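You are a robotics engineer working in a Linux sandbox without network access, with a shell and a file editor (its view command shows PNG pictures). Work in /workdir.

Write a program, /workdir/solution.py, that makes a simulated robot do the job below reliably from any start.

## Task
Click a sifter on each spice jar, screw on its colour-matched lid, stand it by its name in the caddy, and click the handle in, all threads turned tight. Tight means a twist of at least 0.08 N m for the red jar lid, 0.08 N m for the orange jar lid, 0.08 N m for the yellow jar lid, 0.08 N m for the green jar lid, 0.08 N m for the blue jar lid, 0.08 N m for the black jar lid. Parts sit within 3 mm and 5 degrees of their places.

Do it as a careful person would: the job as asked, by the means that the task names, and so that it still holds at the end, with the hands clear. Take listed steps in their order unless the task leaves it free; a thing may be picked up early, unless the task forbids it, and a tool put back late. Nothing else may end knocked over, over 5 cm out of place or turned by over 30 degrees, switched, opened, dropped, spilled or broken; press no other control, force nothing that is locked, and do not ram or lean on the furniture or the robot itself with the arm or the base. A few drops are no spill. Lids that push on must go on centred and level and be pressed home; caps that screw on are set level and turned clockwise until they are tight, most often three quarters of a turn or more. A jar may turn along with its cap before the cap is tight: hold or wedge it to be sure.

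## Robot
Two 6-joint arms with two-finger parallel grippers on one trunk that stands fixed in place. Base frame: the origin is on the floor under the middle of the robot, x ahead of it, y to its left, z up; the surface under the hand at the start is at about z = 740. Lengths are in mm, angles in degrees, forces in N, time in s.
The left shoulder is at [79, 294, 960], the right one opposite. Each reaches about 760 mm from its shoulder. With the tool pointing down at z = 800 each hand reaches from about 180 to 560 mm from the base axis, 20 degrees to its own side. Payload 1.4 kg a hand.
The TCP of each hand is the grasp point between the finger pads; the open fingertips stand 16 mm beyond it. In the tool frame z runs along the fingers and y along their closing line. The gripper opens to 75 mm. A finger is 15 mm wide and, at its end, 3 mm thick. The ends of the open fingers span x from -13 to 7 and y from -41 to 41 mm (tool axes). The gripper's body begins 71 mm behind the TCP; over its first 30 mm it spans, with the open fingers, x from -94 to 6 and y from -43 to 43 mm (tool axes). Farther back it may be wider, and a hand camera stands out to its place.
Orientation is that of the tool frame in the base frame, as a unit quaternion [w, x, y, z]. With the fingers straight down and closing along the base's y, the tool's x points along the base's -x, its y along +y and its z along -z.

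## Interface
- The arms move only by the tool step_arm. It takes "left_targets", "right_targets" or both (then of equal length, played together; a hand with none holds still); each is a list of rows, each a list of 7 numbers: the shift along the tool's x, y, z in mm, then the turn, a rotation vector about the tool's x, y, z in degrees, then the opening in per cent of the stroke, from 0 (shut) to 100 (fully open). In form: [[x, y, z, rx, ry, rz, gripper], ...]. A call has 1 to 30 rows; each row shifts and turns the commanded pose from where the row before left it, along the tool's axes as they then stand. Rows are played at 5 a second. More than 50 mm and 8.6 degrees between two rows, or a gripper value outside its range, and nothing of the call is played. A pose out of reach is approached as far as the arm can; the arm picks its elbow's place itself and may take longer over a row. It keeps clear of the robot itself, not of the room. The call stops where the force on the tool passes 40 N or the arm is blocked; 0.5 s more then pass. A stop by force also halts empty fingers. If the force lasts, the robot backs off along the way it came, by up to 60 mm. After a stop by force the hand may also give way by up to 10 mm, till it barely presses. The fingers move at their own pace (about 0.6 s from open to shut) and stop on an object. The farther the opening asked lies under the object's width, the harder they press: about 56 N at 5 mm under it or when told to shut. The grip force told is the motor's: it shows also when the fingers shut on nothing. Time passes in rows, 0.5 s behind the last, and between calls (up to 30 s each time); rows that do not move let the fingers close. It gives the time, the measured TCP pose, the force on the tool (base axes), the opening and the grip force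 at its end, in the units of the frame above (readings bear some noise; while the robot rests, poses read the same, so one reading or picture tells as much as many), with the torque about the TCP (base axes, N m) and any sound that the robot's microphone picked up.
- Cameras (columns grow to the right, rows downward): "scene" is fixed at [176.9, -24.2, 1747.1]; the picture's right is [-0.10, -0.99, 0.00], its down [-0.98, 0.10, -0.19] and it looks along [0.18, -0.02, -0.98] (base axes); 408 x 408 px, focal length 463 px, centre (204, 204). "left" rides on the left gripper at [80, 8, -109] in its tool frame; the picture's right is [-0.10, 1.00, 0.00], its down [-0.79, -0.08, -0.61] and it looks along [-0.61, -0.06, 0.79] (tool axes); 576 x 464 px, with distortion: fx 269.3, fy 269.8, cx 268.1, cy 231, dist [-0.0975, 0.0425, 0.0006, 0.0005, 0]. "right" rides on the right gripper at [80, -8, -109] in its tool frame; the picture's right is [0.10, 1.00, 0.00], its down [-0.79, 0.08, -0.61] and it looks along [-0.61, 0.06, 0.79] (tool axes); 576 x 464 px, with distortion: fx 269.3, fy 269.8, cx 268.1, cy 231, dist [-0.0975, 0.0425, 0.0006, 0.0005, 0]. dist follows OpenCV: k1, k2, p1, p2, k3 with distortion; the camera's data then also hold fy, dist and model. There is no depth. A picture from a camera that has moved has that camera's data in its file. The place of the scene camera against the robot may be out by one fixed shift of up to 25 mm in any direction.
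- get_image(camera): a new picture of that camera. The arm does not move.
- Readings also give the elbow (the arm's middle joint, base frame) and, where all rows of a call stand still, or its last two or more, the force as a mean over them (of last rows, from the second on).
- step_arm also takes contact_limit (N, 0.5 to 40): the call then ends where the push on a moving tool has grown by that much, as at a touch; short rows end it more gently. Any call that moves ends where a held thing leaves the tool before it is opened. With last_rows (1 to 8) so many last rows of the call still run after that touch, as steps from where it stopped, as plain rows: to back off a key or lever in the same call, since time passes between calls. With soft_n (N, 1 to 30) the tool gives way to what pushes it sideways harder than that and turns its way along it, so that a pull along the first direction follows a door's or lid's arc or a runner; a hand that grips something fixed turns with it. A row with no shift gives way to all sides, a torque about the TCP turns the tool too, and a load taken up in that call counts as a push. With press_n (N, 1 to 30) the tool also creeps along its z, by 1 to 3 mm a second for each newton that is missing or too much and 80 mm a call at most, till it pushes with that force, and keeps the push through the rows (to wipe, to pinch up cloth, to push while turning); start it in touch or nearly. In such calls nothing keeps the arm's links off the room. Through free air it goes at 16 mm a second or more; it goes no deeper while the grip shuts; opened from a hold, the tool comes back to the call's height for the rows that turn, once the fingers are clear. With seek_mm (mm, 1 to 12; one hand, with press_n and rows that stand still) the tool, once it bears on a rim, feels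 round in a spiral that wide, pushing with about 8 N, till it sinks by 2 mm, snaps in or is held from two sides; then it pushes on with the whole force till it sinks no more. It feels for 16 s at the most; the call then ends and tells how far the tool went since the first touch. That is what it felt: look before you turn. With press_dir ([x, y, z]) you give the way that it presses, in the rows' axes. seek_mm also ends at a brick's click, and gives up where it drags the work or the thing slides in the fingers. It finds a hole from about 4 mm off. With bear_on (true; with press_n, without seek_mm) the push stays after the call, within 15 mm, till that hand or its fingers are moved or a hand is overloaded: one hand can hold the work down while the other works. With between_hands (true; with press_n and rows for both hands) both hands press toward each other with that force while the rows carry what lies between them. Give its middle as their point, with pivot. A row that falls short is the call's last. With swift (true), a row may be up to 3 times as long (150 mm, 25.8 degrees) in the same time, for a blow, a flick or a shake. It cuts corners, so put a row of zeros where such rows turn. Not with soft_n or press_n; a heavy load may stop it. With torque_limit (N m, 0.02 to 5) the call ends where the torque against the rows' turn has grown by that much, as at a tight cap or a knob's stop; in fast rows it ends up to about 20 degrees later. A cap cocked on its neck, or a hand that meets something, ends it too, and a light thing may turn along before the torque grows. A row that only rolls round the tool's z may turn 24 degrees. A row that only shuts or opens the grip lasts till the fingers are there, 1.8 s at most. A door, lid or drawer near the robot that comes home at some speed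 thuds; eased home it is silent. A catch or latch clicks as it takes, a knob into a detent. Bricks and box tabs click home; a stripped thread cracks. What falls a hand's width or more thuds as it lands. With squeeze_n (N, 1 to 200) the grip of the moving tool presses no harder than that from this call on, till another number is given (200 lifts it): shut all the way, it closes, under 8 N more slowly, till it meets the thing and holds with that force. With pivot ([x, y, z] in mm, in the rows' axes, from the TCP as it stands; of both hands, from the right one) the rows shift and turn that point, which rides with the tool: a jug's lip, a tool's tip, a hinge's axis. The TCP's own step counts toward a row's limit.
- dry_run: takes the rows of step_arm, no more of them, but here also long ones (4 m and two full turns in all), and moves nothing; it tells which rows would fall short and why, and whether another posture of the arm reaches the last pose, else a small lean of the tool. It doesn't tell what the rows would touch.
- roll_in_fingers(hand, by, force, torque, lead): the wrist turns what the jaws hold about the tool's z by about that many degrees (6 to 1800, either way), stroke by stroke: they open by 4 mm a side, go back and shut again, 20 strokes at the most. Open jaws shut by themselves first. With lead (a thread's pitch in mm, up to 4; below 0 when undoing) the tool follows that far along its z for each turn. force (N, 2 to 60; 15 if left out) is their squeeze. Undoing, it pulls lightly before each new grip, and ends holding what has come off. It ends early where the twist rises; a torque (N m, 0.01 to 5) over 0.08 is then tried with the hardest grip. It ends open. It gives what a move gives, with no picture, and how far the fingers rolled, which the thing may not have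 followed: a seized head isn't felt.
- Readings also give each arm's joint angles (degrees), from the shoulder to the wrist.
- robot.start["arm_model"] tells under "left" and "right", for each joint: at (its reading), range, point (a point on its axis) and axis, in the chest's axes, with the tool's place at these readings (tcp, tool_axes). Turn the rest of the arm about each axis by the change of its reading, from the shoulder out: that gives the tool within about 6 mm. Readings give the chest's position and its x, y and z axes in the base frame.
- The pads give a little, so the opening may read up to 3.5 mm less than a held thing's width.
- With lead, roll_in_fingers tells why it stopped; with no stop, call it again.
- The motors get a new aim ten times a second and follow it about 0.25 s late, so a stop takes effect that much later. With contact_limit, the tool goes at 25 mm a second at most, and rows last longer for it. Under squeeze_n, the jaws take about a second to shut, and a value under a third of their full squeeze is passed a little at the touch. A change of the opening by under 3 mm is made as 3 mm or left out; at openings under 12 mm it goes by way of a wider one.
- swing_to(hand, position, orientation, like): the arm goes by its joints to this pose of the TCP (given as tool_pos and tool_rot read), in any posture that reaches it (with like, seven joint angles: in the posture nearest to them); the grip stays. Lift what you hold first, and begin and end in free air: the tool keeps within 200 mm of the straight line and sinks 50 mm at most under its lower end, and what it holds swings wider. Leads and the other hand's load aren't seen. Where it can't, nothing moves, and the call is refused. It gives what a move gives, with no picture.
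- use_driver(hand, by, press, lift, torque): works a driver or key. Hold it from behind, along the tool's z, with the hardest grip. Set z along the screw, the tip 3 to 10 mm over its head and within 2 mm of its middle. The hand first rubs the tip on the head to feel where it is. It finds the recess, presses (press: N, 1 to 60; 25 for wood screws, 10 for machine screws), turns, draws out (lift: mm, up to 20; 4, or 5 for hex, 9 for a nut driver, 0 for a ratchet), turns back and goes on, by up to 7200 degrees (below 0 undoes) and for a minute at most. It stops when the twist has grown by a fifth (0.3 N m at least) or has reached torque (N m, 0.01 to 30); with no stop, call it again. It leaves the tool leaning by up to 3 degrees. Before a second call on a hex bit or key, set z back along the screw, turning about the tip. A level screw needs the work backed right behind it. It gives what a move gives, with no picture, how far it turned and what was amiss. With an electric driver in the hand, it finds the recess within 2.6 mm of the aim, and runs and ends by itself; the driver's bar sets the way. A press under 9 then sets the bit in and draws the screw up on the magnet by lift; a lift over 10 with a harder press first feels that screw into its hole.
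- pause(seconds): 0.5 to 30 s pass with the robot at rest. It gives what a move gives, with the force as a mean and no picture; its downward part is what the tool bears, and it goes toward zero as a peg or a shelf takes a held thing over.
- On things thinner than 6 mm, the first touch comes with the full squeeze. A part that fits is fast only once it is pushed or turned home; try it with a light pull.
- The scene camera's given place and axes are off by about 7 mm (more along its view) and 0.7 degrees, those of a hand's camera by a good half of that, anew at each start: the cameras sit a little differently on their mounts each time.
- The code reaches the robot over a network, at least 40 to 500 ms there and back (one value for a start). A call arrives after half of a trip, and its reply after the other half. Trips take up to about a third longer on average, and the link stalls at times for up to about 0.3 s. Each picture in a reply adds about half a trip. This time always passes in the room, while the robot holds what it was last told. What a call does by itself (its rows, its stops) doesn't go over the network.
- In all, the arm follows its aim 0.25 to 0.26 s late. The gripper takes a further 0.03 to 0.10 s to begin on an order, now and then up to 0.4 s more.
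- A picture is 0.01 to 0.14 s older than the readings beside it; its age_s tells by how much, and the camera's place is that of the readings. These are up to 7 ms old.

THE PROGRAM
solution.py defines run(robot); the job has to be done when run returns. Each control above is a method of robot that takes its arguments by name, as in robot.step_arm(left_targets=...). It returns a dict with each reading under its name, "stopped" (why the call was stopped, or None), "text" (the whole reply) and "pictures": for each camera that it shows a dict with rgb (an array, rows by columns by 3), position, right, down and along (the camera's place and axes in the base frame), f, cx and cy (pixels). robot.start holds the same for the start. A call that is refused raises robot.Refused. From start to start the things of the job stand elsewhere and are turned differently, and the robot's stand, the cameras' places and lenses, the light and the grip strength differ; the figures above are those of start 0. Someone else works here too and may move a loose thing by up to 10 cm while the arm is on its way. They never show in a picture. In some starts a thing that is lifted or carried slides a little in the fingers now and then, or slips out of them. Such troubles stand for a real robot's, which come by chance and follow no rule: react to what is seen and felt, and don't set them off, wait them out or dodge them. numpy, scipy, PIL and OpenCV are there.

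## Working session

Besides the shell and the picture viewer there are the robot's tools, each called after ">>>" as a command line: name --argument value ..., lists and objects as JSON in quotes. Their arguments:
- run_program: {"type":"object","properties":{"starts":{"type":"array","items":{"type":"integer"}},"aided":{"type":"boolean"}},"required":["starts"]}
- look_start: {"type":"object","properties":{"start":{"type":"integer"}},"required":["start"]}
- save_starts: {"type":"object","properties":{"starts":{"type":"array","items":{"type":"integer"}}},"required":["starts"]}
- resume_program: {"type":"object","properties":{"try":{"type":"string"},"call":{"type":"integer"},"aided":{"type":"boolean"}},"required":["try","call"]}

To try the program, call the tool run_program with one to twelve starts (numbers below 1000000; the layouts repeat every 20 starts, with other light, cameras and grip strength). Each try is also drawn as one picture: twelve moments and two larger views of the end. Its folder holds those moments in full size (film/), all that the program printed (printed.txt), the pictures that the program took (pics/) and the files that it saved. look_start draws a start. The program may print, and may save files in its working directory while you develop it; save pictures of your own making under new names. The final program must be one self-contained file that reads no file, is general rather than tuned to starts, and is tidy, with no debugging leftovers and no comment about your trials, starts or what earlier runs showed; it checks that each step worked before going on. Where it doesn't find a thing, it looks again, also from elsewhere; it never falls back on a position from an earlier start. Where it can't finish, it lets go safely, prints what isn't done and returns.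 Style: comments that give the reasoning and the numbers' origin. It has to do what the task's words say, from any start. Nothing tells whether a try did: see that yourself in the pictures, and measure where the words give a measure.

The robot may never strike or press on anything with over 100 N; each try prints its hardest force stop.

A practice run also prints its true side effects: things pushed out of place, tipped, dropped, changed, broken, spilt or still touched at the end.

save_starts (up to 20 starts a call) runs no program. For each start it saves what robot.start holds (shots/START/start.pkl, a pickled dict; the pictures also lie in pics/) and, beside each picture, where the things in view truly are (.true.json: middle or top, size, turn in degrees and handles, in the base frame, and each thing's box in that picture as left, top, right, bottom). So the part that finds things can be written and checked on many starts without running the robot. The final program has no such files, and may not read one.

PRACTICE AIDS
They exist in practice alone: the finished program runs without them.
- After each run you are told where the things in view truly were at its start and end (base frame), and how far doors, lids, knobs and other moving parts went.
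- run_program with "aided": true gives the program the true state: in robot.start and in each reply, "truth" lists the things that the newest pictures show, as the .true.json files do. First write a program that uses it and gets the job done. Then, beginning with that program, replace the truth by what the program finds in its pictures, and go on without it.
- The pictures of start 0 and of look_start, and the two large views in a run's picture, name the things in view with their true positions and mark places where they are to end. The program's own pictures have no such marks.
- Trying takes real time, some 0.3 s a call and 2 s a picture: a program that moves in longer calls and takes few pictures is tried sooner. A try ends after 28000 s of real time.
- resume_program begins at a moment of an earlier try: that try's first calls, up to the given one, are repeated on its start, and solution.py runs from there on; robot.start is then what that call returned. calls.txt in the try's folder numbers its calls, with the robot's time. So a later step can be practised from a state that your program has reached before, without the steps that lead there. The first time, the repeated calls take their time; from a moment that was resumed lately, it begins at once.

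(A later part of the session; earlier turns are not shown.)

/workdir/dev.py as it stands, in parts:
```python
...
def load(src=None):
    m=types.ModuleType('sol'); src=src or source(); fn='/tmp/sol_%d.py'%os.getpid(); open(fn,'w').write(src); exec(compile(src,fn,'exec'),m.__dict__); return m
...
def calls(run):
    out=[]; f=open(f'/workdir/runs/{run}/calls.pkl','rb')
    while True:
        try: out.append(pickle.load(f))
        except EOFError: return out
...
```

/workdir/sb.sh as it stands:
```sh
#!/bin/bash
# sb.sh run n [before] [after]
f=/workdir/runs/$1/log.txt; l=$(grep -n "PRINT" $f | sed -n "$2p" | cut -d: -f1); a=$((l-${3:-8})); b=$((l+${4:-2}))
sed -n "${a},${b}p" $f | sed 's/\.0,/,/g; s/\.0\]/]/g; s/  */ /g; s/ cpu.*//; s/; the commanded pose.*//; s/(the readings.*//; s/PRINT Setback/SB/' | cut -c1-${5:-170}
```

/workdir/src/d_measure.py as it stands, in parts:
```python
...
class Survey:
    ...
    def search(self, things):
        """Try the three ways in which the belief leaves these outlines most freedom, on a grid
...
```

```bash
cd /workdir; for s in 62 66; do echo == $s; grep -n "PRINT" runs/020_start$s/log.txt | cut -c1-110 | head -4; done; ./sb.sh 020_start62 1 22 2; echo; ./sb.sh 020_start66 1 22 2
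```

```text
== 62
36:[53|117] PRINT Setback: the sifter isn't to be seen in its place.
158:[233|429] PRINT Setback: the right arm stopped short: stopped in row 6 (right hand): the arm was blocked; 
162:[237|436] PRINT Setback: the yellow jar isn't to be seen in its place.
171:[249|465] PRINT Setback: the right arm stopped short: stopped in row 8 (right hand): the arm was blocked (
== 66
199:[291|586] PRINT Setback: the right arm stopped short: stopped in row 5 (right hand): the force on the tool
235:[347|695] PRINT Setback: the right arm stopped short: stopped in row 5 (right hand): the force on the tool
328:[506|997] PRINT Setback: the yellow jar isn't to be seen in its place.
373:[572|1142] PRINT Setback: the yellow jar isn't to be seen in its place.
[24|55] --- next (plan 0.9s)
[24|55] shift red jar [ 420. -384. 740.] 
[24|55] pick R red jar 35 44.6
[26|61] pic 12 right n=5 sup=0.89 dhand [-0.5 -1. -1.9]
[29|67] settled [1.2 0.4 0.7] rot [-0. -0.2 0. ]
[31|69] clasped w=43.8 local [28. 0. 47.1]
[31|69] set_down R [ 420. -384. 740.] -13.1
[33|74] pic 13 right n=3 sup=1.00 dhand [ 0.4 -0.2 0.7] held 1.00 d[-0.4 0.3 -0.4 -0.3 -0.1 0.2]
[37|82] pic 14 right n=3 sup=0.95 dhand [-0.3 1.3 -0.6]
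[37|82] --- next (plan 2.8s)
[37|82] shift green jar [264. 264. 740.] 
[37|82] pick R green jar 45 4.2
[39|89] pic 15 right n=1 sup=0.95 dhand [ 0.5 -0.3 0.4]
[42|95] settled [ 0.1 -1.3 -0.7] rot [0.4 0.3 0. ]
[44|98] clasped w=43.8 local [32.2 -0. 41.7]
[44|98] set_down R [264. 264. 740.] 80.1
[47|105] pic 16 right n=4 sup=0.84 dhand [ 0.1 -0.3 -0.4] held 0.70 d[-0.5 -0.3 -0.5 0.2 -0.5 -0.2]
[51|111] pic 17 right n=3 sup=0.95 dhand [-0. -0.5 -1.7]
[51|111] --- next (plan 1.2s)
[51|111] click_sifter sifter blue jar R 0 61.8 23.1
[51|111] pick R sifter 0 61.8
[53|117] pic 18 right n=3 sup=0.79 dhand [ 0.2 -0.4 0.9] MISSED sifter
[53|117] SB: the sifter isn't to be seen in its place.
[53|117] overview
[55|124] pic 19 scene n=21 sup=0.95 MOVED sifter[43.6 29. -0. ]

[254|505] pic 56 right n=2 sup=0.94 dhand [0.4 0.1 0.4]
[257|510] settled [-0.9 -1. -1.4] rot [-0.2 0.2 -0.1]
[259|513] clasped w=44.1 local [-1.3 0. 19.7]
[259|513] insert R black jar 81.3 67.0
[262|521] pic 57 right n=4 sup=0.97 dhand [-0.4 0.2 0.1] held 0.96 d[-0.1 -0. 0.6 0. -0.4 0. ]
[264|524] pic 58 right n=4 sup=0.97 dhand [0.5 0.1 0.3] held 1.00 d[-0.1 0. 0.1 -0. 0. -0. ]
[268|529] settled [ 0.1 -0.8 -0.1] rot [ 0.2 -0.3 -0.4]
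[270|533] bear F=4 miss [-0.7 -0.3 -0.7] z=66.5 hd=107 ft [-0.2 -0.6 4.1] tq=0.040 w=44.1 
[270|533] turn_lid R black jar (-92.8,107.2)
[271|536] bear F=10 miss [-0.7 -0.3 -0.1] z=65.5 hd=41 ft [-2.6 -0.6 10.7] tq=0.030 w=44.1 
[272|540] bear F=10 miss [-0.5 -0.9 0.4] z=65.1 hd=-26 ft [-0.1 -0.2 8.5] tq=0.020 w=44.1 
[273|543] bear F=10 miss [-0.7 -0.7 -0.2] z=64.2 hd=-92 ft [ 1.8 -0.1 10. ] tq=0.000 w=44.1 
[274|544] bear F=0 miss [-0.6 -0.6 -0.5] z=63.8 hd=-92 ft [-0.1 0.6 -0.4] tq=-0.010 w=44.1 
[278|556] settled [-0.2 -0.8 -1.7] rot [-0.2 0. -0.1]
[280|558] clasped w=44.8 local [-2. 0. 20.1]
[281|562] bear F=10 miss [ 0.3 0.9 -0.4] z=63.6 hd=41 ft [-0.9 0.2 12. ] tq=0.030 w=44.8 
[282|565] bear F=10 miss [ 0.6 -0.4 0.4] z=63.2 hd=-26 ft [ 3. 0.3 10.8] tq=0.020 w=44.8 
[283|568] bear F=10 miss [-0.3 -0.9 0.2] z=62.7 hd=-92 ft [ 2.2 -0. 10.1] tq=0.030 w=44.8 
[284|570] bear F=0 miss [-0.5 0.3 -0.6] z=62.1 hd=-92 ft [ 0.1 0.5 -0.3] tq=0.020 w=44.8 
[287|580] settled [ 0.1 -0.7 -1.8] rot [-0.2 0. -0.1]
[289|582] clasped w=44.6 local [-1.5 0. 19.1]
[290|584] bear F=30 miss [-1.4 -0.3 -7.3] z=55.0 hd=88 ft [-1.4 -0.6 28. ] tq=0.010 w=44.3 
[291|586] SB: the right arm stopped short: stopped in row 5 (right hand): the force on the tool passed its limit at 40 N 
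[293|588] --- next (plan 0.2s)
[293|588] tighten black jar R (-92.8,107.2)
```

```bash
cd /workdir; cat > tl.py <<'E'
"""summary of the heavy phase of each lid in runs"""
import sys,re,glob
for run in sys.argv[1:]:
    L=open(f'runs/{run}/log.txt').read().split('\n')
    cur=None
    for l in L:
        if 'turn_lid' in l:
            cur=[l.split('turn_lid')[1][:16],[]]
        elif cur is not None:
            m=re.search(r'bear F=(\S+) miss \[(.*?)\] z=(\S+) hd=(\S+) ft \[(.*?)\] tq=(\S+) w=(\S+)',l)
            if m and float(m[1])>5:
                ms=list(map(float,m[2].split())); ft=list(map(float,m[5].split()))
                cur[1].append((float(m[1]),ms,float(m[3]),ft,float(m[6]),float(m[7])))
            if '--- next' in l or 'PRINT' in l:
                h=[c for c in cur[1] if c[0]>20]; f=[c for c in cur[1] if c[0]<=20]
                print(run[-2:],cur[0].ljust(16),'w%.1f'%(cur[1][0][5] if cur[1] else 0),'free',' '.join('%.2f'%c[4] for c in f),'|',' '.join('%.2f/%.0f/%.0f/%.0f'%(c[4],c[2],(c[1][0]**2+c[1][1]**2)**.5,c[3][2]) for c in h[:9]),'n%d'%len(h),'SB' if 'PRINT' in l else '')
                cur=None
E
python3 tl.py 020_start6{0,1,2,3,4,5,6,7,8,9} 020_start7{0,1} | sed 's/0\.\([0-9][0-9]\)/.\1/g' | cut -c1-230
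```

```text
60  L green jar (-1 w44.8 free .04 .02 .00 .04 .06 .04 | .00/60/2/27 .04/59/3/30 .08/59/3/31 .22/59/4/29 .27/59/6/30 n5 
60  R blue jar (-91 w44.8 free .03 -.01 .03 .04 .02 .04 | .06/60/2/29 .05/59/2/30 .11/59/2/30 .23/60/5/30 .22/62/6/30 n5 
60  R black jar (-1 w45.1 free .05 .05 .04 .04 .04 .04 | .05/58/3/28 .02/58/5/30 .07/57/6/30 .23/58/6/30 .28/60/7/29 n5 SB
60  R yellow jar (- w44.8 free .02 .03 .04 -.01 .03 .05 | .03/60/3/29 .09/60/4/31 .17/60/3/32 .22/61/6/30 n4 
60  R red jar (-93. w44.5 free .01 .03 .06 .06 .04 .01 | .07/53/4/27 .20/51/6/30 .24/51/8/31 n3 
60  R orange jar (- w45.1 free .04 .06 .03 .05 .03 .04 | .04/59/3/30 .07/59/4/31 .17/59/5/31 .23/60/7/32 n4 
61  R yellow jar (- w44.8 free .02 .01 .08 .05 .05 .02 | .05/61/2/32 .13/62/1/32 .19/62/1/32 .21/62/1/31 n4 
61  R green jar (-1 w45.1 free .02 .00 .03 .05 .02 .00 | .11/61/1/31 .07/62/2/33 .14/62/3/32 .25/62/4/31 n4 
61  R blue jar (-87 w44.4 free .03 .05 .02 .01 .01 .05 | .08/62/0/31 .09/62/1/32 .19/62/2/31 .25/62/3/31 n4 
61  R orange jar (- w45.1 free .04 .09 .01 .06 .04 .00 | .10/56/1/28 .25/53/1/31 .23/53/1/32 n3 
61  R black jar (-1 w45.1 free .05 .03 .01 .05 .04 .02 | .08/57/1/30 .12/56/1/32 .24/56/1/33 .25/57/1/31 n4 
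61  R red jar (-123 w44.4 free .02 -.01 .01 .03 .04 .02 | .07/62/2/32 .06/62/3/31 .09/62/3/31 .16/62/4/30 .17/64/9/30 n5 
62  R yellow jar (- w45.0 free .06 .08 .02 .06 .06 .03 | .04/58/2/29 n1 SB
62  R yellow jar (- w0.0 free  |  n0 SB
62  R yellow jar (- w0.0 free  |  n0 SB
62  R yellow jar (- w43.9 free  | .11/54/3/30 n1 SB
62  R yellow jar (- w0.0 free  |  n0 SB
62  R yellow jar (- w44.7 free  | .10/47/5/28 n1 SB
62  R yellow jar (- w45.0 free  | .18/58/3/30 .10/49/6/28 .26/44/7/30 .24/44/7/31 n4 
62  L green jar (-1 w44.7 free .05 .04 .03 .06 .03 .07 | .03/60/2/28 .09/59/4/31 .26/59/2/31 .24/59/4/31 n4 
62  R blue jar (-76 w44.9 free .02 .06 .04 .06 .05 .02 | .08/60/3/32 .07/59/2/32 .15/59/3/33 .28/59/5/33 .25/59/4/32 n5 
62  R orange jar (- w44.5 free .08 .00 .03 .04 .03 .08 | .06/54/3/28 .12/40/5/25 .29/35/5/30 .24/34/7/31 n4 
62  R red jar (-113 w44.9 free .03 .07 .02 .04 .02 .05 | .06/59/4/31 .16/58/8/33 .22/58/10/33 n3 
62  R black jar (-8 w44.9 free .05 .03 .07 .04 .04 .02 | .02/59/2/29 .05/58/3/30 .14/58/3/30 .26/58/6/31 .28/58/6/30 n5 
64  R yellow jar (- w44.4 free .05 .02 .04 .04 .01 .03 | .07/60/1/30 .05/59/2/32 .12/59/2/31 .21/59/3/31 .15/59/6/30 n5 
64  R green jar (-1 w45.1 free .03 .00 .01 .02 .04 -.01 | .15/54/6/26 .20/47/8/28 .18/44/4/31 n3 
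64  R blue jar (-10 w44.2 free .05 .02 .03 .01 .00 .06 | .04/59/3/31 .02/58/4/32 .12/58/4/32 .22/58/7/32 .20/59/10/31 n5 
64  R black jar (-1 w44.4 free .04 .03 .05 .02 .02 -.03 | .05/60/1/30 .06/59/2/32 .19/59/3/32 .22/59/5/32 n4 
64  R red jar (-124 w44.2 free .04 .04 .05 .04 .06 .02 | .18/52/3/28 .06/44/4/29 .25/39/5/30 .19/38/5/30 n4 
64  R orange jar (- w44.4 free .04 .05 .03 .04 .03 .05 | .01/47/3/22 .22/40/3/28 .23/38/3/30 n3 
65  R green jar (-1 w45.1 free .06 .04 .03 .03 .05 .07 | .04/59/2/30 .04/59/1/30 .16/58/1/31 .22/59/2/30 n4 
65  R yellow jar (- w44.2 free .03 .05 .01 .00 .05 .01 | .01/59/3/30 .08/59/3/31 .17/60/2/32 .20/60/3/30 n4 
65  R red jar (-105 w44.5 free .01 .07 .03 .02 .03 .04 | .03/50/3/25 .21/46/3/29 .23/44/2/31 n3 
65  R blue jar (-98 w44.5 free .04 .04 .07 .04 .02 .04 | .01/60/1/30 .06/60/0/31 .08/60/2/31 .18/60/2/31 .15/60/7/30 .17/61/12/29 .13/61/18/30 .14/53/22/22 .25/51/19/27 n11 SB
65  R blue jar (-98 w44.4 free  | .22/56/4/35 n1 SB
65  R blue jar (-10 w0.0 free  |  n0 SB
65  R blue jar (-10 w44.2 free  | .15/60/6/34 .15/60/9/33 .26/60/11/33 n3 
65  R black jar (-8 w44.5 free -.02 .02 .04 -.01 .04 -.01 .01 | .03/62/2/30 .06/61/3/30 .17/62/3/29 .19/62/2/29 n4 
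65  R orange jar (- w44.7 free .03 .01 .01 .02 .00 .08 .01 | .02/63/3/27 .03/63/4/27 .10/62/4/25 .16/62/3/25 n4 SB
65  R orange jar (- w44.4 free  | .23/61/2/28 .21/61/2/28 .22/62/1/29 n3 
66  R green jar (-1 w44.5 free .06 .03 .02 .02 .06 .03 | .04/56/1/29 .20/50/2/29 .23/48/1/31 n3 
66  R black jar (-9 w44.1 free .03 .02 .00 .03 .02 .03 | .01/55/1/28 n1 SB
66  R black jar (-9 w43.9 free  | .09/60/1/32 .17/59/1/33 .20/59/4/33 n3 
66  R blue jar (-89 w44.6 free .03 .06 .00 .07 .02 .02 |  n0 SB
66  R blue jar (-89 w44.1 free  | .14/55/3/26 .15/54/6/31 .24/53/7/31 n3 
66  R red jar (-105 w44.3 free .02 .02 .06 .02 .02 .05 | .06/54/3/26 .13/48/5/29 .23/45/8/30 .15/42/10/30 n4 
66  R orange jar (- w44.1 free .00 .01 .03 .02 .05 .00 | .03/51/3/24 .06/38/6/23 .18/33/9/29 .26/31/11/30 n4 
68  R yellow jar (- w44.6 free .02 .00 -.01 .05 -.01 .05 | .03/61/1/31 .08/60/0/31 .27/60/0/31 .26/61/1/31 n4 
68  R black jar (-1 w44.0 free .04 .03 .04 .04 .04 .05 | .05/60/1/31 .03/58/1/31 .24/55/0/30 .21/54/3/31 n4 
68  R green jar (-1 w44.8 free .01 .04 .00 .05 .04 .04 | .09/61/0/32 .13/60/1/33 .25/61/1/33 .25/61/2/32 n4 
68  R blue jar (-10 w44.3 free .02 .03 .05 .06 .02 -.01 | .04/61/1/31 .05/56/1/30 .11/56/1/32 .20/56/3/32 .21/56/5/31 n5 
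68  R orange jar (- w44.0 free .05 .04 .05 .04 .06 .04 | .07/61/1/32 .08/60/1/33 .10/60/1/33 .15/56/2/30 .24/54/2/31 .25/54/3/30 n6 
68  R red jar (-131 w44.3 free .06 .02 .03 .05 .01 .03 | .01/61/2/31 .10/61/2/32 .13/61/3/31 .28/61/4/31 .19/62/4/30 n5 
69  R yellow jar (- w45.0 free .02 .03 .04 .00 .01 .00 | .03/57/2/28 .06/56/2/31 .10/56/2/31 .20/56/2/30 .39/57/2/29 n5 
69  L green jar (-1 w45.0 free .01 .04 .00 .05 .03 .01 | .07/49/3/27 .18/44/6/29 n2 SB
69  L green jar (-1 w0.0 free  |  n0 SB
69  L green jar (-1 w44.0 free  | .15/46/6/28 n1 SB
69  L green jar (-1 w0.0 free  |  n0 SB
69  L green jar (-1 w0.0 free  |  n0 SB
69  L green jar (-1 w0.0 free  |  n0 SB
69  L green jar (-1 w0.0 free  |  n0 SB
69  L green jar (-1 w0.0 free  |  n0 SB
69  L green jar (-1 w0.0 free  |  n0 SB
69  L green jar (-1 w0.0 free  |  n0 SB
69  L green jar (-1 w0.0 free  |  n0 SB
69  L green jar (-1 w0.0 free  |  n0 SB
69  L green jar (-1 w0.0 free  |  n0 SB
69  L green jar (-1 w0.0 free  |  n0 SB
69  L green jar (-1 w0.0 free  |  n0 SB
69  L green jar (-1 w0.0 free  |  n0 SB
69  L green jar (-1 w0.0 free  |  n0 SB
69  L green jar (-1 w0.0 free  |  n0 SB
69  L green jar (-1 w0.0 free  |  n0 SB
69  L green jar (-1 w0.0 free  |  n0 SB
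69  L green jar (-1 w0.0 free  |  n0 SB
69  L green jar (-1 w0.0 free  |  n0 SB
69  L green jar (-1 w0.0 free  |  n0 SB
69  L green jar (-1 w0.0 free  |  n0 SB
69  L green jar (-1 w0.0 free  |  n0 SB
69  L green jar (-1 w0.0 free  |  n0 SB
69  L green jar (-1 w0.0 free  |  n0 SB
69  L green jar (-1 w0.0 free  |  n0 SB
70  R yellow jar (- w44.5 free .01 .03 .04 .04 .02 .03 | .05/58/1/29 .06/57/1/30 .09/57/2/30 .26/56/2/30 .23/57/2/30 n5 
70  R green jar (-7 w44.5 free .05 .04 .03 .00 -.01 .01 | .04/56/2/29 .07/55/3/31 .14/55/3/31 .26/55/3/31 n4 
70  R blue jar (-11 w44.8 free .04 .03 .05 .02 .00 .01 | .08/61/0/32 .08/60/1/32 .13/60/1/32 .23/60/3/31 .28/60/7/30 n5 
70  R black jar (-1 w44.8 free .08 .01 .05 .07 .02 .00 | .05/53/1/28 .21/44/2/28 .20/43/4/30 n3 
70  R red jar (-107 w44.2 free .08 .05 .06 |  n0 SB
70  R orange jar (- w44.2 free .03 .00 .06 .04 .05 .03 | .06/61/1/31 .02/60/2/31 .19/61/2/32 .24/61/2/31 n4 
71  L green jar (-1 w44.5 free .01 .05 .03 .02 .04 .03 | -.01/60/3/27 .08/60/3/29 .06/58/2/28 .12/54/3/25 .20/53/2/28 .20/53/3/28 n6 
71  R blue jar (-98 w44.5 free .09 -.01 .02 .04 .02 .04 | .03/59/0/30 .31/56/3/30 .26/56/3/31 n3 
71  R red jar (-86. w44.5 free .02 .01 -.01 .02 .01 .00 | .02/62/2/31 .07/62/2/31 .13/62/1/31 .30/60/2/30 n4 
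71  R black jar (-1 w44.8 free .04 .03 .00 .04 .04 .02 | .05/62/2/31 .05/61/2/31 .24/62/1/32 .22/62/4/31 n4 
71  R yellow jar (- w45.0 free .02 .03 .04 .03 .04 .03 | .10/62/3/31 .07/62/2/32 .26/63/1/32 .29/62/2/31 n4 
71  R orange jar (- w45.0 free .05 .02 .01 .05 .06 .00 | .05/62/1/33 .06/62/1/32 .25/62/1/32 .26/62/2/32 n4 
```

```bash
cd /workdir; ls runs/020_start62 | head -30; ls runs/020_start62/film | head -20; tail -5 runs/020_start62/printed.txt | cut -c1-300; head -5 runs/020_start62/calls.txt | cut -c1-200; ls runs; cat dev.py | head -80
```

```text
ann
calls.pkl
calls.txt
film
film.png
log.txt
pics
printed.txt
solution.py
src.py
state
00_0s.png
01_49s.png
02_131s.png
03_215s.png
04_419s.png
05_568s.png
06_697s.png
07_871s.png
08_1184s.png
09_1456s.png
10_1886s.png
11_1908s.png
Setback: the right arm stopped short: out of reach.
Setback: the left arm stopped short: out of reach.
Setback: the yellow jar keeps landing on the rim of the caddy.
Setback: the left arm stopped short: out of reach.
The job is done.
1 3.2 s step_arm
2 6.0 s step_arm
3 6.0 s get_image
4 13.7 s step_arm
5 13.8 s get_image
002_start1
003_start0
004_start0
004_start11
005_start0
006_start0
007_start0
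008_start0
009_start0
010_start0
010_start1
010_start2
010_start3
011_start0
012_start13
012_start14
012_start15
012_start16
012_start3
012_start5
012_start7
012_start8
013_start0
014_start0
014_start6
015_start0
015_start6
016_start13
016_start3
016_start6
016_start8
017_start13
020_start60
020_start61
020_start62
020_start63
020_start64
020_start65
020_start66
020_start67
020_start68
020_start69
020_start70
020_start71
"""development helpers: build, record, replay, draw"""
import glob, pickle, json, os, sys, time, types
import numpy as np, cv2
np.set_printoptions(precision=2,suppress=True,linewidth=200)
def source(): return ''.join(open(f).read() for f in sorted(glob.glob('/workdir/src/*.py')))
def load(src=None):
    m=types.ModuleType('sol'); src=src or source(); fn='/tmp/sol_%d.py'%os.getpid(); open(fn,'w').write(src); exec(compile(src,fn,'exec'),m.__dict__); return m
def strip(r):
    r=dict(r); r['pictures']={c:{k:v for k,v in p.items() if k!='rgb'} for c,p in r.get('pictures',{}).items()}; return r
class Recorder:
    def __init__(s,robot):
        s._r=robot; s.Refused=robot.Refused; s.start=robot.start; s.n=0; s.k=0; s.clock=0; s.f=open('calls.pkl','wb'); pickle.dump(('start',{},strip(robot.start)),s.f); s.truth=robot.start.get('truth')
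    def __getattr__(s,name):
        def call(**kw):
            s.n+=1
            try: r=getattr(s._r,name)(**kw)
            except s.Refused as e:
                pickle.dump((name,kw,{'refused':str(e)}),s.f); s.f.flush(); raise
            pickle.dump((name,kw,strip(r)),s.f); s.f.flush(); s.truth=r.get('truth') or s.truth; s.clock=r.get('clock',s.clock); return r
        return call
def calls(run):
    out=[]; f=open(f'/workdir/runs/{run}/calls.pkl','rb')
    while True:
        try: out.append(pickle.load(f))
        except EOFError: return out
def pic_files(run):
    fs=sorted(glob.glob(f'/workdir/runs/{run}/pics/*.png'),key=lambda f:int(os.path.basename(f).split('_')[0])); return [f for f in fs if not os.path.basename(f).startswith('000_')]
def with_rgb(run,k,r):
    r=dict(r); r['pictures']={c:dict(p,rgb=cv2.imread(f'/workdir/runs/{run}/pics/000_{c}.png' if k<0 else pic_files(run)[k])[:,:,::-1].copy()) for c,p in r['pictures'].items()}; return r
class End(BaseException): pass
class Replay:
    class Refused(Exception): pass
    def __init__(s,run,stop=10**9):
        s.run=run; s.c=calls(run); s.n=0; s.stop=stop; s.kk=-1; s.k=0; s.clock=0; s.start=with_rgb(run,-1,s.c[0][2]); s.truth=s.start.get('truth')
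    def __getattr__(s,name):
        def call(**kw):
            s.n+=1
            if s.n>=min(len(s.c),s.stop) or s.c[s.n][0]!=name: raise End(s.n)
            r=s.c[s.n][2]
            if 'refused' in r: raise s.Refused(r['refused'])
            s.truth=r.get('truth') or s.truth
            s.kk+=name=='get_image'; s.clock=r.get('clock',s.clock)
            return with_rgb(s.run,s.kk,r)
        return call
def draw(S,survey,k=2):
    v=survey.view; im=v.rgb[:,:,::-1].copy(); cs,_=cv2.findContours(v.hidden,cv2.RETR_LIST,cv2.CHAIN_APPROX_SIMPLE); cv2.drawContours(im,cs,-1,(255,0,255),1)
    im=cv2.resize(im,None,fx=k,fy=k,interpolation=cv2.INTER_CUBIC)
    for t in [S.Trace(v,th,survey.things) for th in survey.things if th.rough is not None]:
        if len(t)<12: continue
        o,ok=t.edges(v,2); px=v.project(t.points())
        for p,g in zip(px,ok&(abs(o)<.9)): cv2.circle(im,tuple(int(x) for x in ((p+.5)*k-.5)*16),int(8*k),(0,255,0) if g else (0,0,255),-1,cv2.LINE_AA,4)
        cv2.putText(im,'%.2f'%survey.support.get(t.thing,0),tuple(int(x) for x in px.mean(0)*k),0,.2*k,(255,0,0),1,cv2.LINE_AA)
    return im
def sheet(ims,cols,path='/workdir/v/a.png'):
    h=max(i.shape[0] for i in ims); w=max(i.shape[1] for i in ims)
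    ims=[np.pad(i,((0,h-i.shape[0]),(0,w-i.shape[1]),(0,0))) for i in ims]
    while len(ims)%cols: ims.append(np.zeros_like(ims[0]))
    cv2.imwrite(path,np.vstack([np.hstack(ims[i:i+cols]) for i in range(0,len(ims),cols)]))
```

```bash
cd /workdir; ./sb.sh 020_start62 2 6 60 150 | grep -v "settled\|clasped" | head -56
```

```text
[222|405] bear F=10 miss [-0.9 0.9 0.7] z=63.1 hd=-11 ft [0.8 0.9 8.6] tq=0.060 w=44.9 
[223|408] bear F=10 miss [-2.9 1.9 0.1] z=62.5 hd=-76 ft [2.1 1.1 9.7] tq=0.030 w=44.9 
[224|410] bear F=0 miss [-1.5 0.8 0.1] z=62.6 hd=-76 ft [2.5 0.5 0.1] tq=0.000 w=44.9 
[232|427] bear F=30 miss [-1.8 1.4 -4.3] z=58.1 hd=103 ft [-1.1 -1.2 29.2] tq=0.040 w=44.5 
[233|429] SB: the right arm stopped short: stopped in row 6 (right hand): the arm was blocked
[235|432] --- next (plan 0.5s)
[235|432] tighten yellow jar R (-76.9,123.1)
[237|436] pic 51 right n=4 sup=0.83 dhand [-1.3 2.3 -0.9] MISSED yellow jar
[237|436] SB: the yellow jar isn't to be seen in its place.
[237|436] overview
[240|445] pic 52 scene n=14 sup=0.92
[240|445] --- next (plan 0.5s)
[240|445] tighten yellow jar R (-77,123.0)
[243|454] pic 53 right n=4 sup=0.89 dhand [-0.4 -0.1 0.4]
[248|463] turn_lid R yellow jar (-77,123.0)
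[249|465] SB: the right arm stopped short: stopped in row 8 (right hand): the arm was blocked (hand on something outside)
[251|468] --- next (plan 0.5s)
[251|468] tighten yellow jar R (-77,123.0)
[253|470] pic 54 right n=4 sup=0.88 dhand [-0.7 1.4 -0.6]
[258|479] turn_lid R yellow jar (-77,123.0)
[259|482] SB: the right arm stopped short: stopped in row 8 (right hand): the arm was blocked
[261|484] --- next (plan 0.5s)
[261|484] tighten yellow jar R (-77.2,122.8)
[263|487] pic 55 right n=4 sup=0.82 dhand [ 0.4 -0.6 -0.5] MISSED yellow jar
[263|487] SB: the yellow jar isn't to be seen in its place.
[263|487] overview
[266|496] pic 56 scene n=14 sup=0.92 MOVED yellow jar[-1.5 -4.9 0. ]
[266|496] --- next (plan 0.5s)
[266|496] tighten yellow jar R (-77.7,122.3)
[269|506] pic 57 right n=4 sup=0.88 dhand [-0.7 -0.3 0.4]
[274|514] turn_lid R yellow jar (-77.7,122.3)
[275|517] bear F=30 miss [-2.1 1.9 -8.2] z=54.0 hd=103 ft [-1.6 -1.8 29.6] tq=0.110 w=43.9 
[276|518] SB: the right arm stopped short: stopped in row 4 (right hand): the arm was blocked (hand on something outside)
[278|521] --- next (plan 0.5s)
[278|521] tighten yellow jar R (-77.8,122.2)
[280|524] pic 58 right n=4 sup=0.89 dhand [-0.5 0.7 -0.4]
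[285|532] turn_lid R yellow jar (-77.8,122.2)
[286|535] SB: the right arm stopped short: stopped in row 8 (right hand): the arm was blocked
[288|537] --- next (plan 0.5s)
[288|537] tighten yellow jar R (-78.1,121.9)
[290|540] pic 59 right n=4 sup=0.88 dhand [ 0.2 -0. -0.2]
[295|549] turn_lid R yellow jar (-78.1,121.9)
[296|551] bear F=30 miss [ -5. 0.6 -15.1] z=46.8 hd=103 ft [-0.1 -1.2 27.8] tq=0.100 w=44.7 
[297|553] SB: the right arm stopped short: stopped in row 6 (right hand): the arm was blocked (hand on something outside)
[299|555] --- next (plan 0.6s)
[299|555] tighten yellow jar R (-78.4,121.6)
[301|559] pic 60 right n=5 sup=0.90 dhand [-0.1 0.2 -0.4] MISSED yellow jar
[301|559] SB: the yellow jar isn't to be seen in its place.
[301|559] overview
[304|568] pic 61 scene n=14 sup=0.92
[304|568] --- next (plan 0.5s)
[304|568] tighten yellow jar R (-78.6,121.4)
[307|578] pic 62 right n=5 sup=0.90 dhand [-0.1 -0.4 0.3] MISSED yellow jar
[307|578] SB: the yellow jar isn't to be seen in its place.
[307|578] overview
```

```bash
cd /workdir; ./sb.sh 020_start66 3 16 3 150; echo ...; ./sb.sh 020_start66 4 12 12 150; cat sh.py
```

```text
[466|938] pic 81 right n=4 sup=0.92 dhand [-0.6 1. 0.1] held 0.97 d[-0.1 -0. 0.3 0. -1. 0. ]
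[470|945] settled [-0.3 3.7 -0.2] rot [1.3 0.9 0.3]
[472|949] bear F=4 miss [ 0.8 4.1 13.5] z=80.8 hd=126 ft [-0.8 0.8 9.9] tq=0.000 w=44.6 
[474|951] pic 82 right n=4 sup=0.90 dhand [-0.9 1.2 -0.3] held 0.90 d[ 0. 0. 0. -0. -0.9 -0. ]
[478|957] settled [-0.5 3.9 0.1] rot [1.5 1. 0.3]
[480|962] bear F=4 miss [ 0. 3.3 13.1] z=80.1 hd=127 ft [-0.4 0.3 12.4] tq=0.000 w=44.6 
[482|963] pic 83 right n=4 sup=0.88 dhand [-0.3 0.1 -0.2] held 0.86 d[-0.3 -0. 0.2 -0. -0.8 -0. ]
[486|969] settled [-0.4 2.9 -1. ] rot [0.7 0.5 0.1]
[488|974] bear F=4 miss [ 1.1 3.3 12.8] z=80.1 hd=126 ft [-0.7 2.2 11.5] tq=-0.070 w=44.6 
[490|975] pic 84 right n=4 sup=0.91 dhand [ 0.3 -0.9 -0.1] held 1.00 d[ 0. 0. -0.1 -0. 2.6 -0. ]
[494|981] settled [-1. 2.2 -1.3] rot [0.8 0.4 0.2]
[496|985] bear F=4 miss [ 0.7 1.9 13.1] z=80.0 hd=126 ft [-2.5 -0.9 10.7] tq=-0.010 w=44.6 
[498|986] pic 85 right n=4 sup=0.93 dhand [-0.2 -0.3 -0.2] held 0.97 d[ 0.1 0. -0. 0. 1. -0. ]
[502|992] settled [ 0.2 1.6 -0.6] rot [ 0.6 0.4 -0.1]
[504|996] bear F=4 miss [ 1.3 0.4 13.4] z=80.4 hd=126 ft [-1.6 0.3 10.9] tq=-0.030 w=44.6 
[506|997] pic 86 right n=4 sup=0.90 dhand [-0.9 1.4 -0.2] held 0.90 d[ 0. -0. 0.1 -0. -0.4 -0. ] MISSED yellow jar
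[506|997] SB: the yellow jar isn't to be seen in its place.
[506|997] put_back R
[506|997] set_down R [ 324. -480. 740.] -84.3
[509|1010] pic 87 right n=1 sup=1.00 dhand [-0.1 -0. -0. ] held 1.00 d[ 0.1 0. -0.1 -0. 0.1 -0. ] MISSED yellow jar
...
[557|1110] bear F=30 miss [ 6.3 5.9 -4.6] z=33.1 hd=26 ft [-0.4 1.9 28.9] tq=0.180 w=44.1 
[558|1111] bear F=30 miss [ 9.8 5.4 -2. ] z=30.8 hd=6 ft [-0.1 1.4 30.3] tq=0.260 w=44.1 
[559|1113] bear F=0 miss [0.7 0.5 0.5] z=31.4 hd=4 ft [0. 0.2 3.4] tq=0.030 w=44.1 
[562|1116] pic 93 right n=5 sup=0.92 dhand [-0. 0.1 -0.1]
[562|1116] --- next (plan 0.1s)
[562|1116] put_lid_on yellow jar R -84.1 (-74,126.0)
[562|1116] pick R yellow lid 0 -84.1
[564|1122] pic 94 right n=2 sup=0.93 dhand [-0. 0.1 0.1]
[567|1128] settled [ 2. 1.1 -4.5] rot [0.4 0.5 0.1]
[569|1130] clasped w=44.6 local [-1.2 0. 16.1]
[569|1130] insert R yellow jar 81.3 67.0
[572|1142] pic 95 right n=4 sup=0.92 dhand [ 0.2 -0. 0. ] held 1.00 d[-0.7 -0. 0.1 -0. -0.2 -0. ]
[572|1142] SB: the yellow jar isn't to be seen in its place.
[572|1142] put_back R
[572|1142] set_down R [ 276. -108. 740.] 61.6
[574|1147] pic 96 right n=2 sup=0.87 dhand [-0.3 -0. -0.1] held 0.93 d[-0.2 0. 0.2 -0. -0.2 -0. ]
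[578|1153] pic 97 right n=2 sup=0.91 dhand [-0.7 0.7 -0.2]
[578|1153] --- next (plan 0.1s)
[578|1153] put_lid_on yellow jar R 62.2 (-74,126.0)
[578|1153] pick R yellow lid 0 62.2
[580|1156] pic 98 right n=2 sup=0.93 dhand [ 0.8 -0.7 0.1]
[583|1162] settled [0.2 4.1 0.3] rot [0.9 0.9 0.1]
[585|1164] clasped w=44.6 local [ 3.3 -0. 21.5]
[585|1164] insert R yellow jar 81.3 67.0
[587|1169] pic 99 right n=4 sup=0.88 dhand [-0.2 0.1 -0. ] held 1.00 d[-0.6 -0.1 0.1 0. 0.4 -0. ]
"""sh.py run:pic[:x0,y0,x1,y1] ... -> v/a.png (annotated pictures; coordinates in the 2x image)"""
from dev import *
ims=[]; cols=2; sc=1
for a in sys.argv[1:]:
    if a[0]=='c': cols=int(a[1:]); continue
    if a[0]=='s': sc=float(a[1:]); continue
    p=a.split(':'); run=p[0] if '_' in p[0] else glob.glob(f'runs/{p[0]}_*')[0][5:]
    for k in p[1].split(','):
        raw=k[0]=='r'; k=int(k.lstrip('r'))
        im=cv2.resize(cv2.imread(pic_files(run)[k-1]),None,fx=2,fy=2,interpolation=cv2.INTER_CUBIC) if raw else cv2.imread(f'runs/{run}/ann/{k:03d}.jpg')
        if len(p)>2: x0,y0,x1,y1=map(int,p[2].split(',')); im=im[y0:y1,x0:x1]
        im=cv2.resize(im,None,fx=sc,fy=sc,interpolation=cv2.INTER_AREA if sc<1 else cv2.INTER_CUBIC)
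        ims.append(cv2.putText(im.copy(),f'{run} {k}',(5,16),0,.5,(0,0,255),1))
sheet(ims,cols)
```

```bash
cd /workdir; python3 sh.py c2 s0.7 020_start62:51,55 020_start66:86,95
```

```text
(no output)
```

View /workdir/v/a.png

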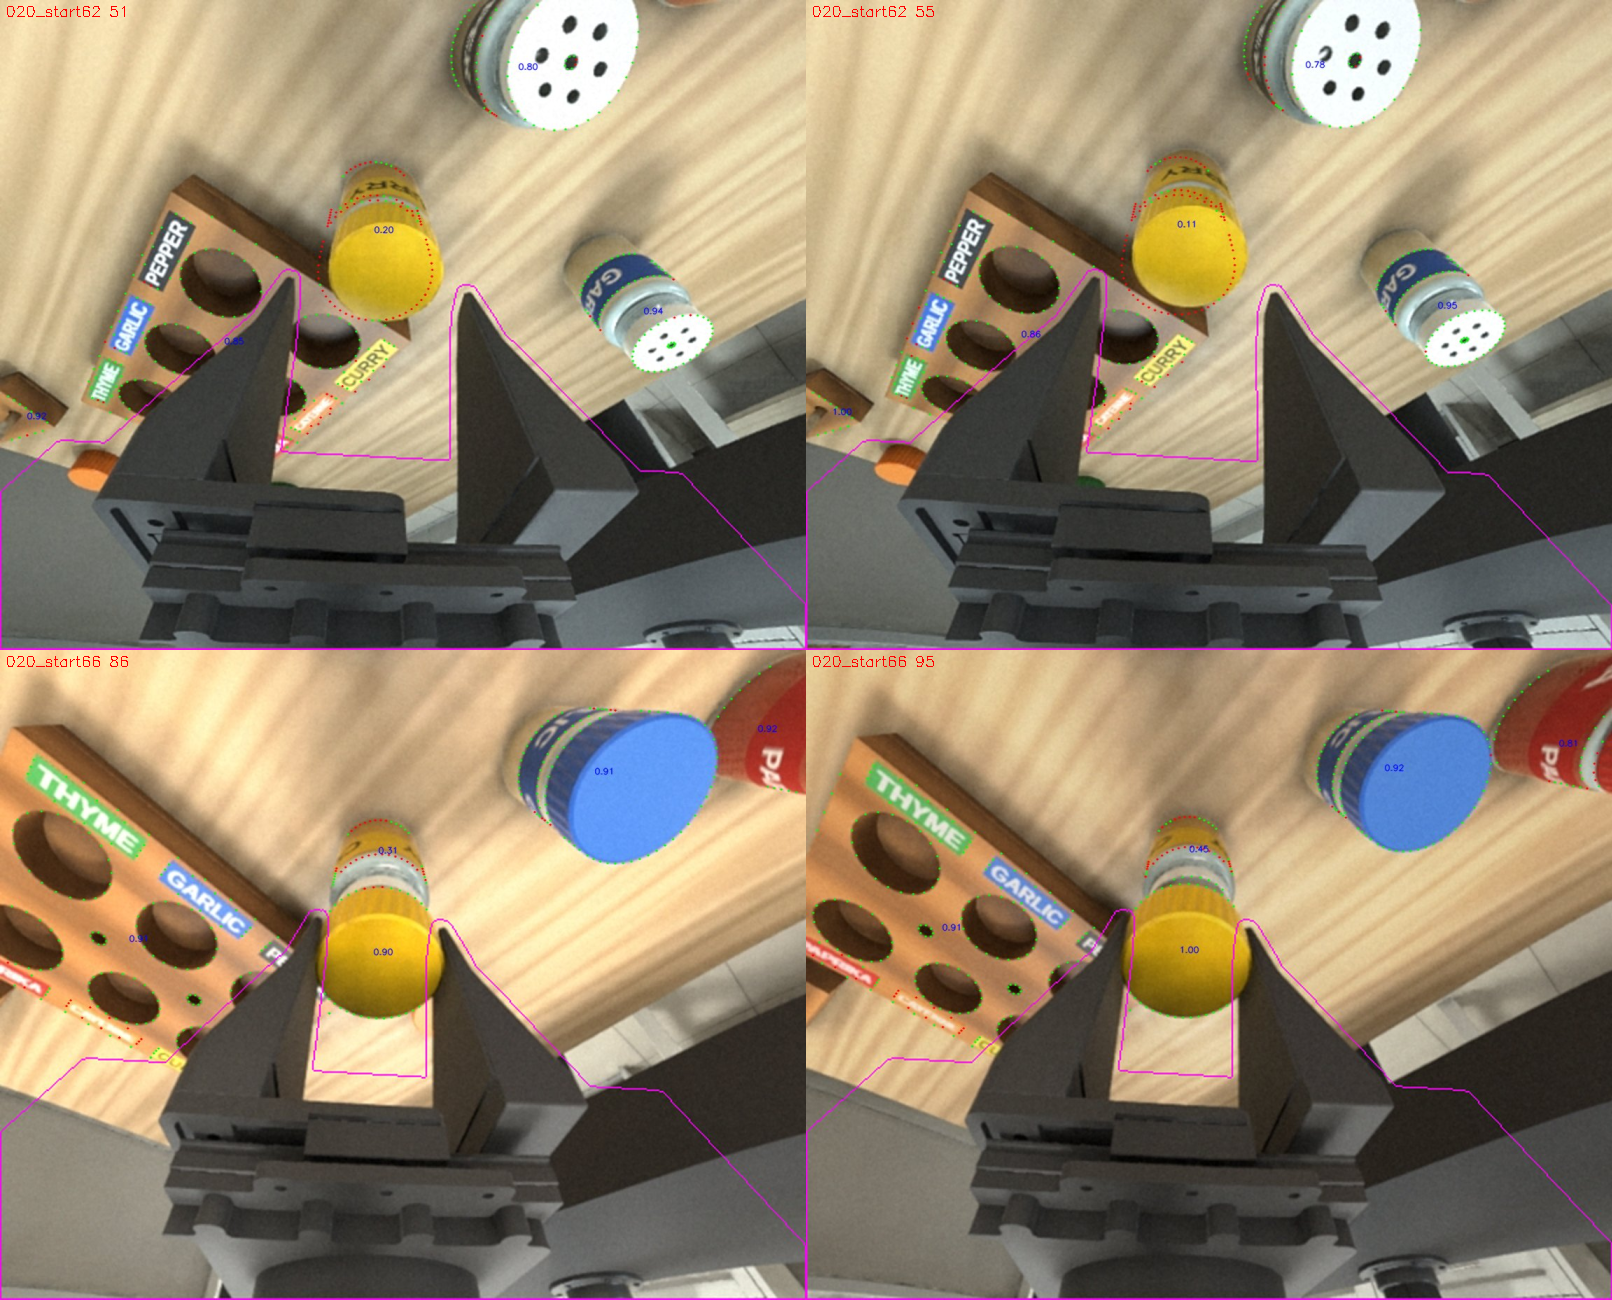

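```bash
cd /workdir; cat > oor.py <<'E'
import sys,dev,re,numpy as np
S=dev.load()
seen=0
for s in sys.argv[1:]:
    c=dev.calls('020_start'+s); last=None;cnt=0
    for i,(n,kw,r) in enumerate(c):
        t=r.get('text','') if isinstance(r,dict) else ''
        if 'out of reach' in t or r.get('stopped') or 'refused' in r:
            h='left' if 'left_targets' in kw or kw.get('hand')=='left' else 'right'
            msg=' | '.join(l for l in t.split('\n') if not re.match(r'(left|right|clock|chest)[_ :]',l) or 'reach' in l)[:330] or r.get('refused')
            cnt+=1
            if cnt<=int(4): print(s,i,n,len(kw.get(h+'_targets',[])),np.round(r.get(h+'_tool_pos',0)),np.round(r.get(h+'_joint angles',0)),msg)
E
python3 oor.py 60 61 63 64 65 67 68 69 70 71 | cut -c1-420
```

```text
60 653 step_arm 1 [451. -66. 837.] [ 42.  55.   0.  58.  46.  82. -20.] left hand out of reach, approached as far as the arm can: row 1 (row 1: the arm can't take that pose from this posture; short by 0.0 mm and 4.0 degrees)
63 55 step_arm 30 [ 619. -237.  896.] [ 6. 55.  0. 45. 52. 88. -1.] stopped in row 7 (right hand): the held thing left the tool; the commanded pose is now the measured one
64 1517 step_arm 22 [523.   9. 949.] [ 41.  58.   0.  31.  69. 108. -42.] stops so far: 1, the hardest at 40 N | stopped in row 13 (left hand): the force on the tool passed its limit at 40 N (the readings are from after the stop); the commanded pose is now the measured one
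64 1529 step_arm 2 [624. 122. 939.] [ 23.  59.   0.  32.  56. 100. -39.] stops so far: 2, the hardest at 40 N | stopped in row 2 (left hand): the force on the tool passed its limit at 40 N (the readings are from after the stop); the commanded pose is now the measured one
64 1530 step_arm 2 [623. 121. 937.] [ 23.  59.   0.  32.  56. 101. -40.] stops so far: 3, the hardest at 40 N | stopped in row 2 (left hand): the force on the tool passed its limit at 40 N (the readings are from after the stop); the commanded pose is now the measured one
64 1531 step_arm 4 [621. 122. 934.] [ 24.  60.   0.  31.  58. 101. -40.] stops so far: 4, the hardest at 40 N | stopped in row 4 (left hand): the force on the tool passed its limit at 40 N (the readings are from after the stop); the commanded pose is now the measured one
65 70 step_arm 29 [ 244. -359.  861.] [-17. -12.   0. 142.  39.  91.   2.] right hand out of reach, approached as far as the arm can: row 28 (row 28: the arm would meet the robot's body; short by 5.0 mm and 1.0 degrees)
65 438 step_arm 6 [ 340. -299.  817.] [ 10.  17.   0. 125.  38.  93. -66.] stops so far: 1, the hardest at 40 N | stopped in row 3 (right hand): the force on the tool passed its limit at 40 N (the readings are from after the stop); the commanded pose is now the measured one
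65 449 step_arm 6 [ 336. -303.  816.] [  8.  16.   0. 126.  38.  90. -71.] stops so far: 2, the hardest at 42 N | stopped in row 3 (right hand): the force on the tool passed its limit at 42 N (the readings are from after the stop); the commanded pose is now the measured one
65 464 step_arm 7 [ 334. -305.  812.] [  7.  14.   0. 130.  36.  88. -82.] stops so far: 3, the hardest at 42 N | stopped in row 5 (right hand): the force on the tool passed its limit at 40 N (the readings are from after the stop); the commanded pose is now the measured one
67 44 step_arm 17 [ 330. -392.  792.] [-18.  14.   0. 136.  13.  90.  -4.] stops so far: 1, the hardest at 40 N | stopped in row 17 (right hand): the force on the tool passed its limit at 40 N (the readings are from after the stop); the commanded pose is now the measured one
68 32 step_arm 24 [ 579. -349.  883.] [-5. 56.  0. 44. 62. 90. -2.] stopped in row 6 (right hand): the held thing left the tool; the commanded pose is now the measured one
68 634 step_arm 14 [488. -58. 882.] [40. 41.  0. 78. 21. 89.  0.] stopped in row 11 (left hand): the held thing left the tool; the commanded pose is now the measured one
69 324 step_arm 6 [ 281. -113.  809.] [58. 60.  0. 53. 66. 87. 39.] stops so far: 1 | stopped in row 6 (left hand): the arm was blocked; the commanded pose is now the measured one
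69 338 step_arm 8 [ 282. -114.  816.] [56. 52.  0. 68. 59. 88. 77.] stops so far: 2 | stopped in row 8 (left hand): the arm was blocked; the commanded pose is now the measured one
69 349 step_arm 6 [ 295. -104.  765.] [56. 59.  0. 66. 54. 92. 63.] stops so far: 3, the hardest at 40 N | stopped in row 5 (left hand): the force on the tool passed its limit at 40 N (the readings are from after the stop); the commanded pose is now the measured one
69 361 step_arm 8 [ 259. -108.  823.] [58. 46.  0. 77. 56. 89. 87.] left hand out of reach, approached as far as the arm can: row 4 (row 4: the arm would meet the robot's body; short by 14.0 mm and 3.0 degrees) | stops so far: 3, the hardest at 40 N
70 992 step_arm 15 [518. -85. 881.] [ 45.  62.   0.  37.  50. 116.  39.] stopped in row 15 (left hand): the held thing left the tool; the commanded pose is now the measured one
```

```bash
cd /workdir; python3 - <<'E'
import dev,numpy as np
for s in range(60,72):
    c=dev.calls('020_start%d'%s); sq={'left':None,'right':None}; out={}
    for n,kw,r in c:
        if n=='step_arm' and 'refused' not in r:
            h='left' if 'left_targets' in kw else 'right'
            if 'squeeze_n' in kw: sq[h]=kw['squeeze_n']
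            if kw[h+'_targets'][-1][6]==0 and r[h+'_grip_width']>5: out.setdefault(sq[h],[]).append(r[h+'_grip_force'])
    print(s,{k:round(float(np.median(v)),1) for k,v in out.items()})
E
```

```text
60 {40: 35.1, 30: 26.5, 56: 56.1}
61 {40: 38.0, 30: 28.3, 56: 49.9}
62 {40: 35.9, 30: 29.2, 56: 52.0}
63 {40: 34.9, 30: 29.0}
64 {40: 32.9, 30: 26.9, 56: 55.0}
65 {30: 29.3, 40: 38.4, 56: 50.8}
66 {40: 35.5, 30: 30.2}
67 {40: 39.2, 30: 28.6}
68 {40: 39.8, 30: 28.9, 56: 51.1}
69 {40: 35.9, 30: 30.3}
70 {40: 35.9, 30: 30.7}
71 {40: 39.4, 30: 28.3, 56: 51.2}
```

```bash
cd /workdir; ./sb.sh 020_start63 1 9 16 170; echo; ./sb.sh 020_start67 1 12 14 170
```

```text
[44|104] pic 17 right n=10 sup=1.00 dhand [-0.2 -0.2 -0.1] held 0.91 d[-0.6 0.1 2.7 -0.1 -2.2 0. ]
[48|110] pic 18 right n=12 sup=1.00 dhand [-0.1 0.2 0. ]
[48|110] --- next (plan 4.7s)
[48|110] shift green jar [ 264. -396. 740.] 
[48|110] pick R green jar 28 6.1
[50|119] pic 19 right n=1 sup=0.86 dhand [-0.2 -0.1 0.3]
[52|124] settled [ 0.6 -0.5 0.7] rot [ 0.2 -0.2 -0.3]
[54|126] clasped w=44.2 local [22.5 -0. 50.8]
[54|126] set_down R [ 264. -396. 740.] -75.2
[55|130] SB: the right arm stopped short: stopped in row 7 (right hand): the held thing left the tool
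[57|132] overview
[59|137] pic 20 scene n=21 sup=0.94 MOVED black jar[ 15.5 -69.8 0. ]
[59|137] --- next (plan 4.1s)
[59|137] shift green jar [ 468. -312. 740.] 
[59|137] pick R green jar 35 55.8
[61|148] pic 21 right n=6 sup=0.94 dhand [ 0. -0.3 -0. ]
[63|152] settled [ 0.6 -0.8 1.4] rot [-0. -0.3 -0.1]
[65|155] clasped w=44.0 local [27.7 0. 47.6]
[65|155] set_down R [ 468. -312. 740.] -41.7
[67|160] pic 22 right n=3 sup=0.94 dhand [-0.1 0.1 -0.4] held 0.94 d[ 0.7 0.1 -0.7 -0.1 0.1 0. ]
[71|166] pic 23 right n=2 sup=0.98 dhand [-0.2 -0.1 -0.4]
[71|166] --- next (plan 1.2s)
[71|166] click_sifter sifter blue jar R -12 25.8 3.4
[71|166] pick R sifter -12 25.8
[73|173] pic 24 right n=3 sup=0.93 dhand [-0.2 -0.1 -0. ]
[75|176] settled [-0.8 -0.4 0.1] rot [-0. 0.1 -0.1]

[30|76] clasped w=44.1 local [ 6.3 0. 54.7]
[30|76] set_down R [ 456. -348. 740.] -6.9
[32|79] pic 13 right n=3 sup=0.93 dhand [0.1 0.3 0.1] held 0.80 d[-0.3 0.1 -0.5 -0.2 -0.2 0. ]
[36|86] pic 14 right n=5 sup=0.95 dhand [-0.1 1. -0.3]
[36|86] --- next (plan 2.9s)
[36|86] shift red jar [ 348. -384. 740.] 
[36|86] pick R red jar 20 0.1
[38|92] pic 15 right n=2 sup=0.95 dhand [-1.2 0.3 -0.9]
[39|96] settled [-0.3 0. 1.4] rot [ 0.1 -0.2 -0.2]
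[41|99] clasped w=44.1 local [14.9 0. 52.8]
[41|99] set_down R [ 348. -384. 740.] -16.3
[43|104] pic 16 right n=3 sup=0.94 dhand [-0.2 -1.7 0.7] held 0.93 d[-0.4 -0.1 -0.4 0. -0.5 -0. ]
[44|109] SB: the right arm stopped short: stopped in row 17 (right hand): the force on the tool passed its limit at 40 N 
[44|109] put_back R
[44|109] set_down R [ 348. -396. 740.] -48.4
[46|113] pic 17 right n=2 sup=0.52 dhand [ 0.4 1.9 -0.2] held 0.95 d[-0.1 0.3 -0.3 -0.3 0. 0.1] MISSED green jar
[50|120] pic 18 right n=5 sup=0.95 dhand [-0. -0.3 -0.1] MISSED green jar
[50|120] overview
[52|124] pic 19 scene n=21 sup=0.95 MISSED green jar
[54|128] pic 20 right n=5 sup=0.92 dhand [0.4 0.4 0.2] MISSED green jar
[56|132] pic 21 right n=12 sup=0.97 dhand [ 0. 0. -0.1] MISSED green jar
[58|139] pic 22 right n=3 sup=0.91 dhand [-0.1 0.3 0.1] MISSED green jar
[58|139] PRINT The green jar can't be found.
[58|139] --- next (plan 0.0s)
[58|139] comb_table
[58|139] overview
[60|143] pic 23 scene n=20 sup=0.95
```

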